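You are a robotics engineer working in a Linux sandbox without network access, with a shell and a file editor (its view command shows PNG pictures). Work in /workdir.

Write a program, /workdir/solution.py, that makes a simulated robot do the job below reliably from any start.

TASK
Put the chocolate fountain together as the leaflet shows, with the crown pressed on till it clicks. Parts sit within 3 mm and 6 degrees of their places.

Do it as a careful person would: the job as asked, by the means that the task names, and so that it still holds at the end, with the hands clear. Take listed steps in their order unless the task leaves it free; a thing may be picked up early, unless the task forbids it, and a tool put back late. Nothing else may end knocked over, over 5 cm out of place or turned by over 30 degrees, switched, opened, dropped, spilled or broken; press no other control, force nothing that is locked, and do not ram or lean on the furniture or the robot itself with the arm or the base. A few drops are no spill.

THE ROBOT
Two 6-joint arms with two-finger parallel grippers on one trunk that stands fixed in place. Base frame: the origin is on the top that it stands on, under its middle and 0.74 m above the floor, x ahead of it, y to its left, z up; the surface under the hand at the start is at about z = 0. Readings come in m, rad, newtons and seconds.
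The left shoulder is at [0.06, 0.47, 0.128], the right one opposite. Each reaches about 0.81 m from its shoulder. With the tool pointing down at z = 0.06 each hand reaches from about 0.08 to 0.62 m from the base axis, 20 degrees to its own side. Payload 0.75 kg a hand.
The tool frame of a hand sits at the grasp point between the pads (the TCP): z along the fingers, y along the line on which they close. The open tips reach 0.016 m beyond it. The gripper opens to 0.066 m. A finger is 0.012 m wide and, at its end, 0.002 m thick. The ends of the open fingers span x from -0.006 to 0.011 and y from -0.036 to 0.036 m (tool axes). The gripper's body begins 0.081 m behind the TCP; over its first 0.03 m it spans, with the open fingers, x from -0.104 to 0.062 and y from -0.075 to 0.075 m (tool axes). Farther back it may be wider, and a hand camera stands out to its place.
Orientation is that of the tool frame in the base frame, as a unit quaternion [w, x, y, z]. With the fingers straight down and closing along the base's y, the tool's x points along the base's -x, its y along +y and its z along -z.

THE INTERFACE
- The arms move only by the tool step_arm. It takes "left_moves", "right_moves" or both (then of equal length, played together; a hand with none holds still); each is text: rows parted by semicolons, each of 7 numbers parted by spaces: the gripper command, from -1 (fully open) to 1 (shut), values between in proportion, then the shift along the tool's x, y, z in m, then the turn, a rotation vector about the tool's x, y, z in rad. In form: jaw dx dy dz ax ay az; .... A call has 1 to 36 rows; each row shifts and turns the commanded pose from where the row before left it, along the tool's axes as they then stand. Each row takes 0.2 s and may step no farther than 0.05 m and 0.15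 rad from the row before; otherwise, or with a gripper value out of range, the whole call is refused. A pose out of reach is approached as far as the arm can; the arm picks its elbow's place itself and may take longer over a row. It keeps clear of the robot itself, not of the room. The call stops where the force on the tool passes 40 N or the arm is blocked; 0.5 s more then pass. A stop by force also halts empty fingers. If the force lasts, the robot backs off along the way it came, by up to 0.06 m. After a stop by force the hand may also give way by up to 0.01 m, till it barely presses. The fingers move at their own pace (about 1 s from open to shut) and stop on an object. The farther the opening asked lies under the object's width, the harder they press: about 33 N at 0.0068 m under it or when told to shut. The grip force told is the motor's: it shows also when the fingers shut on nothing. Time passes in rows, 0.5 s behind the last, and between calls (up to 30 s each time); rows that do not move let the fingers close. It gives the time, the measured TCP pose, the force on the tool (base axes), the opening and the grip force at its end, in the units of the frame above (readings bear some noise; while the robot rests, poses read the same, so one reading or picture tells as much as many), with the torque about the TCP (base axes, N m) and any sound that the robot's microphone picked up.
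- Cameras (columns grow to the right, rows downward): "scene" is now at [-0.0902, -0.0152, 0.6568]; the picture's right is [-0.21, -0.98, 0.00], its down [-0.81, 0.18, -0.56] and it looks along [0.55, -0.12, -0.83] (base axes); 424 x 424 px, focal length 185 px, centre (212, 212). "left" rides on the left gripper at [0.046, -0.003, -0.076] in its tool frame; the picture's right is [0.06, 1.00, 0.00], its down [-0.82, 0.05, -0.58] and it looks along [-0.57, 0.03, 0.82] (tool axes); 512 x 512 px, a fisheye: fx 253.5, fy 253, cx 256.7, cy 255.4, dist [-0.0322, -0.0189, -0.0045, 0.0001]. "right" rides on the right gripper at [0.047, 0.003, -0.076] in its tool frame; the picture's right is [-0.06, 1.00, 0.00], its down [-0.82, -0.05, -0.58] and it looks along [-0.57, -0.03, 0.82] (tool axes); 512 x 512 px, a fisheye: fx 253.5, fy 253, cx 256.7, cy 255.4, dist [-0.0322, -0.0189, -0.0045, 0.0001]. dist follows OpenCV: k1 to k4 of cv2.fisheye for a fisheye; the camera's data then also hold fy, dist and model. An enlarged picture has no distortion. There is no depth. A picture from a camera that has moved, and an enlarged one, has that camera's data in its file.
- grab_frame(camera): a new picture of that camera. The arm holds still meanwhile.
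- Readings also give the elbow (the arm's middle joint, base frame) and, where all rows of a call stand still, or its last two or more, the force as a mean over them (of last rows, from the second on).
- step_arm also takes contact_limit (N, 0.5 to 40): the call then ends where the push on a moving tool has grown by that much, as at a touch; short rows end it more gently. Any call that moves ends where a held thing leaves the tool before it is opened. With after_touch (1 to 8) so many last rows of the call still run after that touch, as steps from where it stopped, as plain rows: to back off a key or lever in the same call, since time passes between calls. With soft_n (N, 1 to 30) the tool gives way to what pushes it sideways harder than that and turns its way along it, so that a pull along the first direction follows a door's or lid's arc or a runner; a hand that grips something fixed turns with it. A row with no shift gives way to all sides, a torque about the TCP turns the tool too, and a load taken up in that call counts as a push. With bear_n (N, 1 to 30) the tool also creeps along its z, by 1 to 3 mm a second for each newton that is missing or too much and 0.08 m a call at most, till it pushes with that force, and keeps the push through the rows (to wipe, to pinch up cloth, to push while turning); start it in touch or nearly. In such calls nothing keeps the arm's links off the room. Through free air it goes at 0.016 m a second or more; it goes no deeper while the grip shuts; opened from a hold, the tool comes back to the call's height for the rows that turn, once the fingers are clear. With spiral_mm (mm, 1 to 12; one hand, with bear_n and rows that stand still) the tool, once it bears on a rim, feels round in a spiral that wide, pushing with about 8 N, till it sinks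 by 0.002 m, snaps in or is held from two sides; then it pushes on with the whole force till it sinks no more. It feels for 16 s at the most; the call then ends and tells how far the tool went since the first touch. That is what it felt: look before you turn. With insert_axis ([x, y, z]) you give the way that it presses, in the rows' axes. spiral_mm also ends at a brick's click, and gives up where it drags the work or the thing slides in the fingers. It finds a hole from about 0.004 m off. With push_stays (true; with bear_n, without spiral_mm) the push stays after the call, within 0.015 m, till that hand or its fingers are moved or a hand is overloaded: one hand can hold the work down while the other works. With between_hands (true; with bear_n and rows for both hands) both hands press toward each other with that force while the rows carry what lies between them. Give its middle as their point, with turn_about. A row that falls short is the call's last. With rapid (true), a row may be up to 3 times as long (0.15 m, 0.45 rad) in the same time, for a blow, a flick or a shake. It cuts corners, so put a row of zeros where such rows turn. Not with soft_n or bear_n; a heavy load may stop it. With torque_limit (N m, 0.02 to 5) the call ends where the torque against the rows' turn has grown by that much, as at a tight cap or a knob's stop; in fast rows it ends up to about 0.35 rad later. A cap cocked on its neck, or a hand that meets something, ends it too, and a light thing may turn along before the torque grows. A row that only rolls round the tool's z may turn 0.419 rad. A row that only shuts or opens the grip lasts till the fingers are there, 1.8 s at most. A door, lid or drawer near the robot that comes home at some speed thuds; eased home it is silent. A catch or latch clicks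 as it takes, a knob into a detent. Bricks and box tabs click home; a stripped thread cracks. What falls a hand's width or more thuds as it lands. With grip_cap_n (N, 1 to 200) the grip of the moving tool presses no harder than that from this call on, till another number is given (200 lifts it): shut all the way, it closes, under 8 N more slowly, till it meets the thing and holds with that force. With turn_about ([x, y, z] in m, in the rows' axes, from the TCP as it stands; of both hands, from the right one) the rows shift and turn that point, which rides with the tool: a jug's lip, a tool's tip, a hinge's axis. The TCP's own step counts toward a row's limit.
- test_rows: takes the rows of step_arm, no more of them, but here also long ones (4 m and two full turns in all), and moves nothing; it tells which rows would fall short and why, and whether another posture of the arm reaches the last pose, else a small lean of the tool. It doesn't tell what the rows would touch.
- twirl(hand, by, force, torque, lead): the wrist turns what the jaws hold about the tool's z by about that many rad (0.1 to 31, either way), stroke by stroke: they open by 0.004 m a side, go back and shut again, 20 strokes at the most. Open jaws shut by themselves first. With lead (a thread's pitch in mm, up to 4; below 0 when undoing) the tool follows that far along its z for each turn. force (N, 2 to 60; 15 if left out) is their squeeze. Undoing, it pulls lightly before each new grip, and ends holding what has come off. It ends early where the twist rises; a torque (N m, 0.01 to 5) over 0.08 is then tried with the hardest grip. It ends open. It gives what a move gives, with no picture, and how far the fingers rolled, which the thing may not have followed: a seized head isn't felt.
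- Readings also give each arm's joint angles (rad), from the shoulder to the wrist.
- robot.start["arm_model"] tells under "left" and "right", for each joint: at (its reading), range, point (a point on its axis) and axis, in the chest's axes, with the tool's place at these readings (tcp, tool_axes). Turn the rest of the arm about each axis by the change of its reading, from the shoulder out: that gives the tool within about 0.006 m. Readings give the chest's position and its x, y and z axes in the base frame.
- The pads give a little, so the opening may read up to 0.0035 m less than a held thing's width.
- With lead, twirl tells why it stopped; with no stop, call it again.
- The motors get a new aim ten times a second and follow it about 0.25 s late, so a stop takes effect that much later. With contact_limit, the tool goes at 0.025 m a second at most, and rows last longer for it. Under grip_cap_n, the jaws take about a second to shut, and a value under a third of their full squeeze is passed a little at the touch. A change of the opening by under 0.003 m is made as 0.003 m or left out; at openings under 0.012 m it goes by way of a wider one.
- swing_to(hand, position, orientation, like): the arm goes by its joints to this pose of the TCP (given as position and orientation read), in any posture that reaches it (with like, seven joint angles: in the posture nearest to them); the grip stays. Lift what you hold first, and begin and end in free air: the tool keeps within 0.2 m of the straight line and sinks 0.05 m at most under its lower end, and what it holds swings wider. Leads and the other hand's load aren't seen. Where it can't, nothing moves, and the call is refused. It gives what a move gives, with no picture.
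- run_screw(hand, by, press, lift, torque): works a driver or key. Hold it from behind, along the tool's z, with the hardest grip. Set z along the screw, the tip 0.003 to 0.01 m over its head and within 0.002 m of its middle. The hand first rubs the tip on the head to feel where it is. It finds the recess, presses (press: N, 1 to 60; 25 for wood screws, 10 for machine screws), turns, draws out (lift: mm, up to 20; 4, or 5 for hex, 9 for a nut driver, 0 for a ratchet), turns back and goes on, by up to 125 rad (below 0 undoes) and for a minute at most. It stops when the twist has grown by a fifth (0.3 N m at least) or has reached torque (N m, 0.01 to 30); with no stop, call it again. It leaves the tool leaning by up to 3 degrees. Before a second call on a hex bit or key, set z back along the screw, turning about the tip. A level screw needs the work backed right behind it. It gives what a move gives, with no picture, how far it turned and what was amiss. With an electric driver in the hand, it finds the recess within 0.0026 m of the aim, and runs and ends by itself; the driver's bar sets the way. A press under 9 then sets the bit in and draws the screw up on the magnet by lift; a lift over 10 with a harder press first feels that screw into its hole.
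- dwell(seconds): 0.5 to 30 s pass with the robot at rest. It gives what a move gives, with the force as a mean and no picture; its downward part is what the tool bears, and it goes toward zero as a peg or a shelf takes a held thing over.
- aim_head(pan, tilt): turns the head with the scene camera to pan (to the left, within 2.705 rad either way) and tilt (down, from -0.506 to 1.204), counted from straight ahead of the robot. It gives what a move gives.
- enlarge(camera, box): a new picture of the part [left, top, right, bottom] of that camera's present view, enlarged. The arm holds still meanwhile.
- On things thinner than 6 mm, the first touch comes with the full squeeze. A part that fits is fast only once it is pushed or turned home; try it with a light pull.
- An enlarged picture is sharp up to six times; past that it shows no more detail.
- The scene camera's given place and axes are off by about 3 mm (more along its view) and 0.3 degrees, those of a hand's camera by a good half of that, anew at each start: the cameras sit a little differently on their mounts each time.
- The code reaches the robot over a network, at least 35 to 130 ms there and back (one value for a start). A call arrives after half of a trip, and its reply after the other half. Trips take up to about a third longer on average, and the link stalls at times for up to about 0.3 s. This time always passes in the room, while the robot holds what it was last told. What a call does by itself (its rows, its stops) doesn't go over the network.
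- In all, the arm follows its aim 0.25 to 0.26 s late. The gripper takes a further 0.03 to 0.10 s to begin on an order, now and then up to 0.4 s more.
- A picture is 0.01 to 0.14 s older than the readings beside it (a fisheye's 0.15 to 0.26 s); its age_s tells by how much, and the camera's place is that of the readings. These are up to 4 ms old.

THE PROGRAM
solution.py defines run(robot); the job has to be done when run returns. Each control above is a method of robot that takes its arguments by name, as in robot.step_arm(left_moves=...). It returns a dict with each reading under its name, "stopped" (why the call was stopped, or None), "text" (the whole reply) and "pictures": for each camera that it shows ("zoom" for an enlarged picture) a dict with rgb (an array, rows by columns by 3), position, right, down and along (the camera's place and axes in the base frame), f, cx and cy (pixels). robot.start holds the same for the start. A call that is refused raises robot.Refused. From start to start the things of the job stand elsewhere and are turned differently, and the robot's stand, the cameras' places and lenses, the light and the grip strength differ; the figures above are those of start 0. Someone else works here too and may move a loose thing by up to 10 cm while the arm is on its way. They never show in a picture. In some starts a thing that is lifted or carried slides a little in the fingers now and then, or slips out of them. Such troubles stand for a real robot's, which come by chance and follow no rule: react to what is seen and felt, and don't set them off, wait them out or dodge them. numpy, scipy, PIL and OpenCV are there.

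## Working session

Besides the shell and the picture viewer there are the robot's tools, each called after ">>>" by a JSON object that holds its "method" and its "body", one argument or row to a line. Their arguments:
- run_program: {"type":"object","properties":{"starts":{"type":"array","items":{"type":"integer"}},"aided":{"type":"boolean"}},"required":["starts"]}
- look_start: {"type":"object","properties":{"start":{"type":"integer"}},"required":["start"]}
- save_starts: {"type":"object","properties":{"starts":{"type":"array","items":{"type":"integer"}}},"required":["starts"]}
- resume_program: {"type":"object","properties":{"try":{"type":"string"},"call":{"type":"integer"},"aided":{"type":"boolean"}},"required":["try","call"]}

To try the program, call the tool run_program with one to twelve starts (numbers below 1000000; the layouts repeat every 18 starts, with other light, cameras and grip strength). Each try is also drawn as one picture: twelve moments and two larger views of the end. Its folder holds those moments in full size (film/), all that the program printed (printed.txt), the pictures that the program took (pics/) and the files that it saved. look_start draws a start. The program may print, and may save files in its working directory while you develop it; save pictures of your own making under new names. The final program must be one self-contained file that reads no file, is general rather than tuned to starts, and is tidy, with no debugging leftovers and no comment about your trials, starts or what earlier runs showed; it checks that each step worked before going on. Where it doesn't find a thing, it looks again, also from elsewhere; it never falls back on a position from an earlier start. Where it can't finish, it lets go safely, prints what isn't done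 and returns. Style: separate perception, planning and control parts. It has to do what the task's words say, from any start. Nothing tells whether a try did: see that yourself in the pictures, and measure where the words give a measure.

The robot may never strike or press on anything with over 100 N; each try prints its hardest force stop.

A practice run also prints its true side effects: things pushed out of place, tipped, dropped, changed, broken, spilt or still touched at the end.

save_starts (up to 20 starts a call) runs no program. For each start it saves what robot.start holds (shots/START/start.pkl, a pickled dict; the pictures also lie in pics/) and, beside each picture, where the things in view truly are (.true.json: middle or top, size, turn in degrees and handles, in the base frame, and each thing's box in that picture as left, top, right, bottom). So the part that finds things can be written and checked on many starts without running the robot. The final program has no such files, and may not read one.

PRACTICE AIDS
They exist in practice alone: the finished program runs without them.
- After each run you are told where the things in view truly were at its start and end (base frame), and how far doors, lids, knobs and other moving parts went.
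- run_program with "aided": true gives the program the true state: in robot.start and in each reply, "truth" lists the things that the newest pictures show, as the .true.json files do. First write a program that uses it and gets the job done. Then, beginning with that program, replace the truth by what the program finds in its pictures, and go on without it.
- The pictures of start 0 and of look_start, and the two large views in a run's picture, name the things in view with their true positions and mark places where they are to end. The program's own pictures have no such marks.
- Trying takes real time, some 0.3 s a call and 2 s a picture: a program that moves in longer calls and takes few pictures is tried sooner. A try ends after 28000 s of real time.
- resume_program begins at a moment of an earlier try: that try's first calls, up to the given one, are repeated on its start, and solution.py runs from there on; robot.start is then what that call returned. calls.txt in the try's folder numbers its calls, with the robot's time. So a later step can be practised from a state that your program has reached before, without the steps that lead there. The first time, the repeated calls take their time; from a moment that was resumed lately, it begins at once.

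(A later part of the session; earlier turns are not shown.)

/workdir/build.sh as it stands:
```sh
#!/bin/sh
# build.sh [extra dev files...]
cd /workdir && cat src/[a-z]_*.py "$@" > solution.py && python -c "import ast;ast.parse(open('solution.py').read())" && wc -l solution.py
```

```bash
cd /workdir; cat src/a_math.py src/c_picture.py src/d_match.py src/e_arm.py
```

```text
"""Assembles the chocolate fountain in the order of its leaflet."""
import contextlib
import dataclasses
import functools
import heapq
import itertools

import cv2
import numpy as np
from scipy import ndimage
from scipy.spatial import ConvexHull
from scipy.spatial.transform import Rotation

MM = 1e-3
DEG = np.pi / 180
UP = np.array([0.0, 0.0, 1.0])
HANDS = ("left", "right")


class Setback(Exception):
    """A step has not worked."""


def other_hand(hand):
    return HANDS[hand == "left"]


# ======================================================================================
# Rigid motions
# ======================================================================================

def rot(v):
    """Rotation matrix of a rotation vector."""
    return cv2.Rodrigues(np.asarray(v, float))[0]


def rotvec(R):
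    return Rotation.from_matrix(R).as_rotvec()


def about_y(a):
    c, s = np.cos(a), np.sin(a)
    return np.array([[c, 0, s], [0, 1, 0], [-s, 0, c]])


def about_z(a):
    c, s = np.cos(a), np.sin(a)
    return np.array([[c, -s, 0], [s, c, 0], [0, 0, 1]])


def pose(p=(0, 0, 0), R=None):
    T = np.eye(4)
    T[:3, 3] = p
    if R is not None:
        T[:3, :3] = R
    return T


def inv(T):
    return pose(-T[:3, :3].T @ T[:3, 3], T[:3, :3].T)


def apply(T, points):
    return np.asarray(points) @ T[:3, :3].T + T[:3, 3]


def nudge(T, twist):
    """T shifted and turned along its own axes."""
    return T @ pose(twist[:3], rot(twist[3:]))


def twist_between(A, B):
    M = inv(A) @ B
    return np.r_[M[:3, 3], rotvec(M[:3, :3])]


def adjoint(T):
    """Takes twists along T's own axes to the axes in which T is given."""
    R = T[:3, :3]
    return np.block([[R, np.cross(T[:3, 3], R.T).T], [np.zeros((3, 3)), R]])


def scatter(mm, degrees):
    """Covariance of a twist, from its standard deviations."""
    return np.diag(np.r_[np.ones(3) * mm * MM, np.ones(3) * degrees * DEG] ** 2)


def margins(across, height, tilt, turn):
    """Tolerances for the errors of an upright thing, from mm and degrees."""
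    return np.r_[np.array([across, across, height]) * MM, np.array([tilt, tilt, turn]) * DEG]


def within(error, tolerance):
    e = error / tolerance
    return max(np.hypot(e[0], e[1]), abs(e[2]), np.hypot(e[3], e[4]), abs(e[5])) <= 1


def shifted(T, d):
    return pose(T[:3, 3] + d, T[:3, :3])


def turned(T, v, about):
    """T turned by the base-frame rotation vector v about a point."""
    R = rot(v)
    return pose(about + R @ (T[:3, 3] - about), R @ T[:3, :3])


def unit(v):
    return v / (np.linalg.norm(v, axis=-1, keepdims=True) + 1e-12)


def wrap(a, period=2 * np.pi):
    return (a + period / 2) % period - period / 2


def swing(a, b):
    """Rotation vector of the shortest turn that takes direction a to direction b."""
    axis = np.cross(a, b)
    return unit(axis) * np.arctan2(np.linalg.norm(axis), a @ b)


def lean(T):
    return np.arccos(np.clip(T[2, 2], -1, 1))


def heading(T):
    return np.arctan2(T[1, 0] - T[0, 1], T[0, 0] + T[1, 1])


# ======================================================================================
# Perception: pictures and their edges
# ======================================================================================

class Picture:
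    """A camera picture with its lens, its stated pose and its edge maps."""

    DIRECTIONS = 8

    def __init__(self, data):
        self.rgb = np.asarray(data["rgb"])
        self.size = np.array(self.rgb.shape[1::-1])
        axes = np.column_stack([data["right"], data["down"], data["along"]])
        self.stated = pose(data["position"], Rotation.from_matrix(axes).as_matrix())
        self.focal = np.array([data["f"], data.get("fy", data["f"])], float)
        self.centre = np.array([data["cx"], data["cy"]], float) - 0.5
        self.dist = np.asarray(data["dist"]) if data.get("model") == "fisheye" else None
        self._gradient, self._maps = None, {}

    def project(self, points):
        """Pixels of points that are given in the camera's frame."""
        xy, z = points[..., :2], points[..., 2:]
        if self.dist is None:
            return self.centre + self.focal * xy / np.maximum(z, 1e-3)
        r = np.linalg.norm(xy, axis=-1, keepdims=True) + 1e-12
        angle = np.arctan2(r, z)
        inner = np.minimum(angle, 1.25)
        bent = angle * (1 + sum(k * inner ** (2 * i + 2) for i, k in enumerate(self.dist)))
        return self.centre + self.focal * xy * bent / r

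    def slopes(self, points):
        """Change of the pixels with the points: N x 2 x 3."""
        return np.stack([(self.project(points + d) - self.project(points - d)) / 2e-5
                         for d in np.eye(3) * 1e-5], -1)

    def inside(self, pixels, border=4):
        ok = ((pixels > border) & (pixels < self.size - 1 - border)).all(-1)
        if self.dist is not None:
            ok &= np.linalg.norm((pixels - self.centre) / self.focal, axis=-1) < 0.98
        return ok

    def gradient(self):
        """Slopes of brightness and of two colour differences, in units of the grain."""
        if self._gradient is None:
            r, g, b = np.moveaxis(self.rgb.astype(np.float32), -1, 0)
            layers = []
            for layer, blur, weight in ((0.3 * r + 0.5 * g + 0.2 * b, 0.8, 1.0),
                                        (r - g, 1.2, 0.4), (b - (r + g) / 2, 1.2, 0.4)):
                layer = cv2.GaussianBlur(layer, (0, 0), blur)
                slope = np.dstack([cv2.Scharr(layer, cv2.CV_32F, 1, 0),
                                   cv2.Scharr(layer, cv2.CV_32F, 0, 1)]) / 32
                layers.append(slope * weight / max(1.48 * np.median(np.abs(slope)), 0.3))
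            self._gradient = [layer.astype(np.float32) for layer in layers]
        return self._gradient

    def slope_across(self, pixels, normals, offsets):
        """Edge strength on lines across the given edge points: N x len(offsets)."""
        gradient, total = self.gradient(), 0
        tangents = np.c_[-normals[:, 1], normals[:, 0]]
        line = pixels[:, None] + offsets[None, :, None] * normals[:, None]
        for along in (-1.5, 0, 1.5):
            at = (line + along * tangents[:, None]).astype(np.float32)
            total = total + np.stack([cv2.remap(layer, at, None, cv2.INTER_LINEAR) for layer in gradient], -2)
        across = np.linalg.norm((total * normals[:, None, None]).sum(-1), axis=-1) / 3
        along = np.linalg.norm((total * tangents[:, None, None]).sum(-1), axis=-1) / 3
        return across, along

    def nearness(self, reach):
        """For each edge direction, a map of how near an edge of that direction lies, less
        what is usual round about."""
        if reach not in self._maps:
            g = np.stack(self.gradient(), -2)
            xx, yy = (g[..., 0] ** 2).sum(-1), (g[..., 1] ** 2).sum(-1)
            xy = (g[..., 0] * g[..., 1]).sum(-1)
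            xx, yy, xy = (cv2.GaussianBlur(m, (0, 0), 0.7) for m in (xx, yy, xy))
            angle = 0.5 * np.arctan2(2 * xy, xx - yy)
            size = np.sqrt(np.hypot(xx - yy, 2 * xy))
            v, u = np.indices(size.shape, dtype=np.float32)
            crest = np.ones(size.shape, bool)
            for side in (1, -1):
                crest &= size >= cv2.remap(size, u + side * np.cos(angle), v + side * np.sin(angle),
                                           cv2.INTER_LINEAR)
            strength = crest * np.clip((size - 1.5) / (size + 2), 0, 1)
            span = np.arange(-int(2 * reach), int(2 * reach) + 1)
            maps = []
            for k in range(self.DIRECTIONS):
                off = wrap(angle - k * np.pi / self.DIRECTIONS, np.pi)
                layer = (strength * np.exp(-0.5 * (off / (14 * DEG)) ** 2)).astype(np.float32)
                fading = 0.5 * (span / reach) ** 2
                layer = np.log(layer + 1e-4)
                layer = ndimage.grey_dilation(layer, structure=-fading[None])
                layer = np.exp(ndimage.grey_dilation(layer, structure=-fading[:, None]))
                maps.append(layer - 0.7 * cv2.GaussianBlur(layer, (0, 0), 5 * reach))
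            self._maps[reach] = np.array(maps)
        return self._maps[reach]

    def score(self, pixels, normals, reach):
        """Nearness of a like-directed edge for each edge point."""
        maps = self.nearness(reach)
        k = np.rint(np.arctan2(normals[..., 1], normals[..., 0]) * self.DIRECTIONS / np.pi)
        u, v = np.moveaxis(np.clip(np.rint(pixels), 0, self.size - 1).astype(int), -1, 0)
        return maps[k.astype(int) % self.DIRECTIONS, v, u] * self.inside(pixels, 1)


# ======================================================================================
# Perception: fitting a shape to the edges of a picture
# ======================================================================================

class Outline:
    """The edge points that a shape shows in a picture when it has the pose `M` there."""

    def __init__(self, picture, shape, M, hidden=None, gap=5.0, most=700, border=4):
        self.picture, self.M = picture, M
        middle = apply(M, shape.middle)
        reach = np.linalg.norm(middle) if picture.dist is not None else max(middle[2], 0.05)
        self.scale = picture.focal[0] / max(reach, 0.05)
        self.grain = max(1.0, 0.15 * MM * self.scale)
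        points, tangents, curves = shape.edges(inv(M)[:3, 3], max(gap / self.scale, 0.4 * MM))
        seen = apply(M, points)
        keep = picture.inside(picture.project(seen), border) & (seen[:, 2] > 0.01)
        self.whole = int(keep.sum())
        if hidden is not None and keep.any():
            keep[keep] = ~hidden(seen[keep])
        keep = np.flatnonzero(keep)
        self.share = len(keep) / max(self.whole, 1)
        self.gap = gap * max(len(keep) / most, 1)
        if len(keep) > most:
            keep = keep[np.linspace(0, len(keep) - 1, most).astype(int)]
        self.points, self.tangents, self.curves = points[keep], tangents[keep], curves[keep]
        self.move(M)
        self.crowded = self.find_crowded()

    def __len__(self):
        return len(self.points)

    def move(self, M):
        self.M = M
        seen = apply(M, self.points)
        self.pixels = self.picture.project(seen)
        slopes = self.picture.slopes(seen) @ M[:3, :3]
        run = np.einsum("nij,nj->ni", slopes, self.tangents)
        self.normals = unit(np.c_[run[:, 1], -run[:, 0]])
        self.flow = np.concatenate([slopes, np.cross(self.points[:, None], slopes)], -1)
        self.across = np.einsum("ni,nij->nj", self.normals, self.flow)
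        self.fineness = np.linalg.norm(self.across[:, :3], axis=1)

    def find_crowded(self):
        """Points with another edge so close beside them that the two blur into one."""
        d = self.pixels[None] - self.pixels[:, None]
        across = np.abs(np.einsum("ijk,ik->ij", d, self.normals))
        beside = (across < 3.5) & (across > 0.3) & ((d ** 2).sum(-1) < 12 + (0.6 * self.gap) ** 2)
        alike = np.abs(self.normals @ self.normals.T) > 0.85
        return (beside & alike & (self.curves[None] != self.curves[:, None])).any(1)

    def scores(self, twists, reach):
        """How well the outline meets edges under each of many changes of pose."""
        result = []
        for part in np.array_split(twists, 1 + len(twists) // 1500):
            R = self.M[:3, :3] @ Rotation.from_rotvec(part[:, 3:]).as_matrix()
            seen = self.points @ R.transpose(0, 2, 1) + apply(self.M, part[:, :3])[:, None]
            result.append(self.picture.score(self.picture.project(seen), self.normals, reach).mean(1))
        return np.concatenate(result)

    def snap(self, width):
        """Distance across each point to the likeliest edge, and how much that edge counts."""
        half = np.ceil(2.5 * width + 1)
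        offsets = np.arange(-half, half + 0.25, 0.5)
        across, along = self.picture.slope_across(self.pixels, self.normals, offsets)
        left, middle, right = across[:, :-2], across[:, 1:-1], across[:, 2:]
        crest = (middle > left) & (middle >= right) & (middle > 1.6 * along[:, 1:-1])
        at = offsets[1:-1] + 0.25 * (left - right) / np.minimum(left - 2 * middle + right, -1e-6) * crest
        strength = crest * np.clip((middle - 1.5) / (middle + 2), 0, 1)
        worth = strength * np.exp(-0.5 * (at / width) ** 2)
        best = (np.arange(len(at)), worth.argmax(1))
        return at[best], worth[best]

    def evidence(self, width):
        """Normal equations of the edges' distances. Errors along one curve are not independent,
        so a curve's weight levels off with its length."""
        off, worth = self.snap(width * self.grain)
        per_curve = np.bincount(self.curves, worth)[self.curves] * self.gap
        weight = worth * self.gap / (20 + per_curve / 10)
        weight /= 0.5 ** 2 + (0.1 * MM * self.fineness) ** 2 + 1.5 ** 2 * self.crowded
        return self.across.T @ (self.across * weight[:, None]), self.across.T @ (weight * off)


class Match:
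    """The outcome of a fit: the pose in the camera's frame, what the edges alone say about it
    (`information`, `pull`) and the share of the outline that lies on edges (`support`)."""

    def __init__(self, outline, twist, width):
        self.M, self.twist, self.outline = outline.M, twist, outline
        self.information, self.pull = outline.evidence(width)
        self.support = float(np.mean(outline.snap(outline.grain)[1]))
        self.length = len(outline) * outline.gap


def refine(picture, shape, M0, prior, twist, hidden, widths):
    """Robust Gauss-Newton fit of the outline to the nearest edges."""
    for width in widths:
        outline = Outline(picture, shape, nudge(M0, twist), hidden)
        if len(outline) < 12:
            return None
        for _ in range(3):
            information, pull = outline.evidence(width)
            outline.move(nudge(outline.M, np.linalg.solve(information + prior, pull - prior @ twist)))
            twist = twist_between(M0, outline.M)
    return Match(outline, twist, width)


def search(outline, spread, keep=4):
    """Coarse-to-fine search, within the prior `spread`, for the poses that meet most edges."""
    root = np.linalg.cholesky(spread)
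    _, sizes, axes = np.linalg.svd(outline.flow.reshape(-1, 6) @ root, full_matrices=False)
    sizes = sizes / np.sqrt(len(outline))
    to_twist = axes @ root.T
    reach = 2.0
    while reach < 16 and (reach < sizes[2] / 1.5 or sizes[0] * sizes[1] > 90 * reach ** 2):
        reach *= 2

    def rate(z):
        return outline.scores(z @ to_twist, reach) - 0.004 * (z ** 2).sum(1)

    def leaders(z, value, count):
        chosen = []
        for i in np.argsort(-value)[:40 * count]:
            if all(np.linalg.norm((z[i] - z[k]) * sizes) > 1.5 * reach for k in chosen):
                chosen.append(i)
                if len(chosen) == count:
                    break
        return z[chosen], value[chosen]

    grid = [np.arange(-int(3.5 * s / reach), int(3.5 * s / reach) + 1) * reach / s for s in sizes[:2]]
    z = np.array([(a, b, 0, 0, 0, 0) for a in grid[0] for b in grid[1] if a * a + b * b < 12.5], float)
    z, value = leaders(z, rate(z), 12)
    random = np.random.default_rng(0)
    while True:
        value = rate(z)
        for stride in (1.2, 0.8, 0.5):
            steps = random.normal(size=(len(z), 60, 6)) * np.minimum(stride * reach / sizes, 0.8)
            trials = z[:, None] + steps
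            rated = rate(trials.reshape(-1, 6)).reshape(len(z), -1)
            better = rated.max(1) > value
            z[better] = trials[np.arange(len(z)), rated.argmax(1)][better]
            value = np.maximum(value, rated.max(1))
        z, value = leaders(z, value, max(keep, len(z) * 2 // 3))
        if reach <= 2:
            return z[:keep] @ to_twist
        reach /= 2


def match(picture, shape, M, spread, hidden=None):
    """Finds the shape near the pose M, whose covariance is `spread`."""
    spread = spread + np.diag([1e-10] * 3 + [1e-8] * 3)
    outline = Outline(picture, shape, M, hidden, most=220, border=-20)
    if len(outline) < 12:
        return None
    prior = np.linalg.inv(spread)
    fits = [refine(picture, shape, M, prior, twist, hidden, (2.0, 1.2))
            for twist in search(outline, spread)]
    fits = [f for f in fits if f is not None]
    if not fits:
        return None
    longest = max(f.length for f in fits)
    best = max(fits, key=lambda f: f.support * np.sqrt(f.length / longest)
               - 0.004 * f.twist @ prior @ f.twist)
    best = refine(picture, shape, M, prior, best.twist, hidden, (1.0, 0.8))
    if best is not None:
        best.surprise = float(np.sqrt(best.twist @ prior @ best.twist))
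    return best


# ======================================================================================
# The arm's kinematics
# ======================================================================================

def tool_axes(bearing, tilt, roll=0.0):
    """The tool pointing down, then raised by `tilt` towards `bearing`."""
    return about_z(bearing) @ about_y(np.pi - tilt) @ about_z(roll)


class Kinematics:
    """Joints: waist, shoulder, elbow, forearm roll, wrist pitch, wrist roll; the left arm's
    rolls are mirrored so that both arms share the same formulas."""

    USED = [0, 1, 3, 4, 5, 6]
    UPPER, FORE, HAND, KINK = np.hypot(0.3, 0.06), 0.3, 0.2, np.arctan2(0.06, 0.3)

    def __init__(self, hand, start):
        model = start["arm_model"][hand]
        self.shoulder = np.array(model["point"][1]) + start["chest position"]
        side = np.sign(model["axis"][0][2])
        self.signs = np.array([side, 1, 1, side, 1, side])
        self.low, self.high = np.array(model["range"])[self.USED].T

    def joints(self, reading):
        return np.array(reading)[self.USED] * self.signs

    def frames(self, q):
        """Elbow, wrist and tool pose."""
        waist = about_z(q[0])
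        elbow = self.shoulder + self.UPPER * (waist @ about_y(q[1] + self.KINK))[:, 2]
        forearm = waist @ about_y(q[1] + q[2])
        wrist = elbow + self.FORE * forearm[:, 2]
        R = forearm @ about_z(q[3]) @ about_y(q[4]) @ about_z(q[5])
        return elbow, wrist, pose(wrist + self.HAND * R[:, 2], R)

    def tool(self, q):
        return self.frames(q)[2]

    def links(self, q):
        """Poses of the upper arm and of the forearm."""
        waist = about_z(q[0])
        return (pose(self.shoulder, waist @ about_y(q[1])),
                pose(self.frames(q)[0], waist @ about_y(q[1] + q[2])))

    def jacobian(self, q, point=None):
        """Shift of a point on the tool, and the tool's turn, per turn of each joint."""
        elbow, wrist, T = self.frames(q)
        forearm = about_z(q[0]) @ about_y(q[1] + q[2])
        axes = np.array([UP, forearm[:, 1], forearm[:, 1], forearm[:, 2],
                         (forearm @ about_z(q[3]))[:, 1], T[:3, 2]])
        pivots = np.array([self.shoulder, self.shoulder, elbow, wrist, wrist, wrist])
        return np.r_[np.cross(axes, (T[:3, 3] if point is None else point) - pivots).T, axes.T]

    def weight(self, q):
        """The torque of the links' weight about each joint (kg m)."""
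        elbow, wrist, T = self.frames(q)
        lumps = ((1.5, elbow, 2), (1.0, wrist, 3), (1.2, T[:3, 3] - 0.13 * T[:3, 2], 6))
        return sum(-mass * self.jacobian(q, at)[2] * (np.arange(6) < borne) for mass, at, borne in lumps)

    def solve(self, T):
        """Joints that reach T with the elbow up and the wrist pitched forward, or None."""
        w = T[:3, 3] - self.HAND * T[:3, 2] - self.shoulder
        reach = np.linalg.norm(w)
        if not 0.1 < reach < self.UPPER + self.FORE:
            return None
        inner = np.arccos((self.UPPER ** 2 + reach ** 2 - self.FORE ** 2) / (2 * self.UPPER * reach))
        outer = np.arccos((self.FORE ** 2 + reach ** 2 - self.UPPER ** 2) / (2 * self.FORE * reach))
        waist, slope = np.arctan2(w[1], w[0]), np.arccos(w[2] / reach)
        shoulder = slope - inner - self.KINK
        R = (about_z(waist) @ about_y(slope + outer)).T @ T[:3, :3]
        roll = np.arctan2(R[1, 2], R[0, 2])
        R = about_z(roll).T @ R
        return np.array([waist, shoulder, slope + outer - shoulder, roll,
                         np.arctan2(R[0, 2], R[2, 2]), np.arctan2(R[1, 0], R[1, 1])])

    def slack(self, q):
        """The least angle left before a joint's end."""
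        return -1.0 if q is None else float(np.minimum(q - self.low, self.high - q).min())

    def bearing(self, point):
        return np.arctan2(*(point - self.shoulder)[1::-1])
```

```bash
cd /workdir; ./build.sh dev/trace.py
```

```text
2400 solution.py
```

>>> {"method": "run_program", "body": {
  "starts": [0,2,5,7],
  "aided": true
}}

```text
start 0: the program ran to its end; ended at 1496 s after 813 calls; force stops 3, the hardest at 44 N; side effects: none; picture: runs/013_start0/film.png
truly, at the start (base frame, m): fountain base middle [0.235, -0.082, 0.052], turned -52.0 degrees; basin middle [0.34, 0.171, 0.018], turned 90.0 degrees; auger middle [0.499, -0.214, 0.098], turned -74.0 degrees; tower middle [0.518, -0.354, 0.083], turned 179.0 degrees; large tier middle [0.178, -0.314, 0.018], turned 174.0 degrees; middle tier middle [0.236, -0.524, 0.018], turned 119.0 degrees; small tier middle [0.472, -0.013, 0.018], turned 168.0 degrees; auger guide middle [0.33, 0.347, 0.017], turned -110.0 degrees; crown middle [0.222, 0.36, 0.011], turned -11.0 degrees; drying peg middle [0.499, -0.214, 0.015], turned -74.0 degrees; leaflet middle [0.656, 0.099, 0.133], turned -90.0 degrees
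truly, at the end (base frame, m): fountain base middle [0.235, -0.083, 0.052], turned -52.0 degrees; basin middle [0.236, -0.083, 0.092], turned -20.0 degrees; tower middle [0.236, -0.084, 0.16], turned -17.0 degrees; large tier middle [0.236, -0.084, 0.125], turned 101.0 degrees; middle tier middle [0.236, -0.084, 0.161], turned 93.0 degrees; small tier middle [0.236, -0.084, 0.197], turned 171.0 degrees; auger guide middle [0.33, 0.347, 0.017], turned -110.0 degrees; crown middle [0.236, -0.084, 0.246], turned -137.0 degrees
Not fitted: crown, guide (the crown is not home).
the tool; the comm
[496] SETBACK the crown is not seen in its seat
[547] SETBACK the crown is not seen in its seat
[601] SETBACK the crown is not seen in its seat
[651] SETBACK the crown is not seen in its seat
[690] SOUND heard: snap
[694] SETBACK the right arm stopped short: stopped in row 4 (right hand): the force on the tool passed its lim
[700] SETBACK the crown is not home
[736] SETBACK the right arm stopped short: stopped in row 4 (right hand): the force on the tool passed its lim
[742] SETBACK the crown is not home
[778] SETBACK the right arm stopped short: stopped in row 6 (right hand): the force on the tool passed its lim
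[784] SETBACK the crown is not home
[813] END t 2631 cpu 487

start 2: the program ran to its end; ended at 1507 s after 871 calls; force stops 0; side effects: none; picture: runs/013_start2/film.png
truly, at the start (base frame, m): fountain base middle [0.207, -0.016, 0.052], turned 97.0 degrees; basin middle [0.196, 0.264, 0.018], turned -160.0 degrees; auger middle [0.468, -0.128, 0.098], turned -94.0 degrees; tower middle [0.34, -0.296, 0.083], turned -124.0 degrees; large tier middle [0.198, -0.218, 0.018], turned -94.0 degrees; middle tier middle [0.426, -0.451, 0.018], turned 51.0 degrees; small tier middle [0.381, -0.004, 0.018], turned -99.0 degrees; auger guide middle [0.263, 0.466, 0.017], turned 106.0 degrees; crown middle [0.393, 0.225, 0.011], turned 119.0 degrees; leaflet middle [0.579, 0.235, 0.133], turned -91.0 degrees; drying peg middle [0.468, -0.128, 0.015], turned -94.0 degrees
truly, at the end (base frame, m): fountain base middle [0.207, -0.016, 0.052], turned 97.0 degrees; basin middle [0.207, -0.017, 0.092], turned 127.0 degrees; auger middle [0.207, -0.017, 0.171], turned -83.0 degrees; tower middle [0.207, -0.017, 0.16], turned -169.0 degrees; large tier middle [0.207, -0.018, 0.125], turned -163.0 degrees; middle tier middle [0.207, -0.017, 0.161], turned 38.0 degrees; small tier middle [0.207, -0.017, 0.197], turned -68.0 degrees; auger guide middle [0.263, 0.466, 0.017], turned 106.0 degrees; crown middle [0.207, -0.017, 0.246], turned -22.0 degrees
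Not fitted: crown, guide (the crown is not seen in its seat).
[502] SETBACK the crown is not seen in its seat
[554] SETBACK the crown is not seen in its seat
[600] SETBACK the crown is not seen in its seat
[643] SOUND heard: snap
[647] SETBACK the right arm stopped short: stopped in row 6 (right hand): the held thing left the tool; the co
[653] SETBACK the crown is not seen in its seat
[716] SETBACK the crown is not seen in its seat
[789] SETBACK the crown is not seen in its seat
[851] SETBACK the crown is not seen in its seat
[871] END t 2757 cpu 490

start 5: the program ran to its end; ended at 1661 s after 922 calls; force stops 0; side effects: none; picture: runs/013_start5/film.png
truly, at the start (base frame, m): fountain base middle [0.26, -0.096, 0.052], turned 96.0 degrees; basin middle [0.285, 0.112, 0.018], turned -92.0 degrees; auger middle [0.542, -0.24, 0.098], turned -88.0 degrees; tower middle [0.445, -0.115, 0.083], turned 70.0 degrees; large tier middle [0.21, -0.324, 0.018], turned 168.0 degrees; middle tier middle [0.483, -0.388, 0.018], turned 18.0 degrees; small tier middle [0.454, 0.015, 0.018], turned 12.0 degrees; auger guide middle [0.37, 0.284, 0.017], turned -43.0 degrees; crown middle [0.481, 0.188, 0.011], turned 116.0 degrees; drying peg middle [0.542, -0.24, 0.015], turned -88.0 degrees; leaflet middle [0.67, 0.17, 0.133], turned -90.0 degrees
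truly, at the end (base frame, m): fountain base middle [0.26, -0.096, 0.052], turned 96.0 degrees; basin middle [0.26, -0.096, 0.092], turned -79.0 degrees; auger middle [0.26, -0.096, 0.171], turned 7.0 degrees; tower middle [0.26, -0.097, 0.16], turned 68.0 degrees; large tier middle [0.26, -0.097, 0.125], turned 110.0 degrees; middle tier middle [0.26, -0.097, 0.161], turned -3.0 degrees; small tier middle [0.26, -0.097, 0.197], turned -19.0 degrees; auger guide middle [0.37, 0.284, 0.017], turned -43.0 degrees; crown middle [0.26, -0.097, 0.246], turned -5.0 degrees
Not fitted: crown, guide (the crown is not seen in its seat).
[95] SETBACK the basin is not home
[160] SETBACK the base is not where it was
[598] SETBACK the left arm stopped short: stopped in row 6 (left hand): the held thing left the tool; the comm
[604] SETBACK the crown is not seen in its seat
[648] SOUND heard: snap
[659] SETBACK the crown is not seen in its seat
[709] SETBACK the crown is not seen in its seat
[760] SETBACK the crown is not seen in its seat
[807] SETBACK the crown is not seen in its seat
[856] SETBACK the crown is not seen in its seat
[918] SETBACK the crown is not seen in its seat
[922] END t 2730 cpu 465

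start 7: the program ran to its end; ended at 1352 s after 761 calls; force stops 3, the hardest at 47 N; side effects: none; picture: runs/013_start7/film.png
truly, at the start (base frame, m): fountain base middle [0.296, -0.085, 0.052], turned 87.0 degrees; basin middle [0.23, 0.149, 0.018], turned -72.0 degrees; auger middle [0.433, -0.264, 0.098], turned -84.0 degrees; tower middle [0.316, -0.574, 0.083], turned 20.0 degrees; large tier middle [0.216, -0.347, 0.018], turned -116.0 degrees; middle tier middle [0.595, -0.369, 0.018], turned -96.0 degrees; small tier middle [0.487, -0.072, 0.018], turned 108.0 degrees; auger guide middle [0.299, 0.347, 0.017], turned 106.0 degrees; crown middle [0.395, 0.362, 0.011], turned 66.0 degrees; drying peg middle [0.433, -0.264, 0.015], turned -84.0 degrees
truly, at the end (base frame, m): fountain base middle [0.296, -0.085, 0.052], turned 87.0 degrees; basin middle [0.296, -0.085, 0.092], turned -54.0 degrees; auger middle [0.296, -0.085, 0.171], turned -88.0 degrees; tower middle [0.297, -0.084, 0.16], turned 158.0 degrees; large tier middle [0.297, -0.084, 0.125], turned 34.0 degrees; middle tier middle [0.297, -0.084, 0.161], turned -18.0 degrees; small tier middle [0.297, -0.084, 0.197], turned 46.0 degrees; auger guide middle [0.299, 0.347, 0.017], turned 106.0 degrees; crown middle [0.297, -0.084, 0.246], turned -98.0 degrees; drying peg middle [0.432, -0.266, 0.015], turned -84.0 degrees
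Not fitted: small tier, crown, guide (neither hand can take the small tier).
t seen in its seat
[619] SETBACK the right arm stopped short: stopped in row 6 (right hand): the held thing left the tool; the co
[625] SETBACK the crown is not seen in its seat
[666] SETBACK the right arm stopped short: stopped in row 6 (right hand): the force on the tool passed its lim
[672] SETBACK the crown is not home
[717] SETBACK the right arm stopped short: stopped in row 5 (right hand): the force on the tool passed its lim
[723] SETBACK the crown is not home
[739] SETBACK neither hand can take the small tier
[746] SETBACK neither hand can take the small tier
[753] SETBACK neither hand can take the small tier
[760] SETBACK neither hand can take the small tier
[761] END t 2281 cpu 418
```

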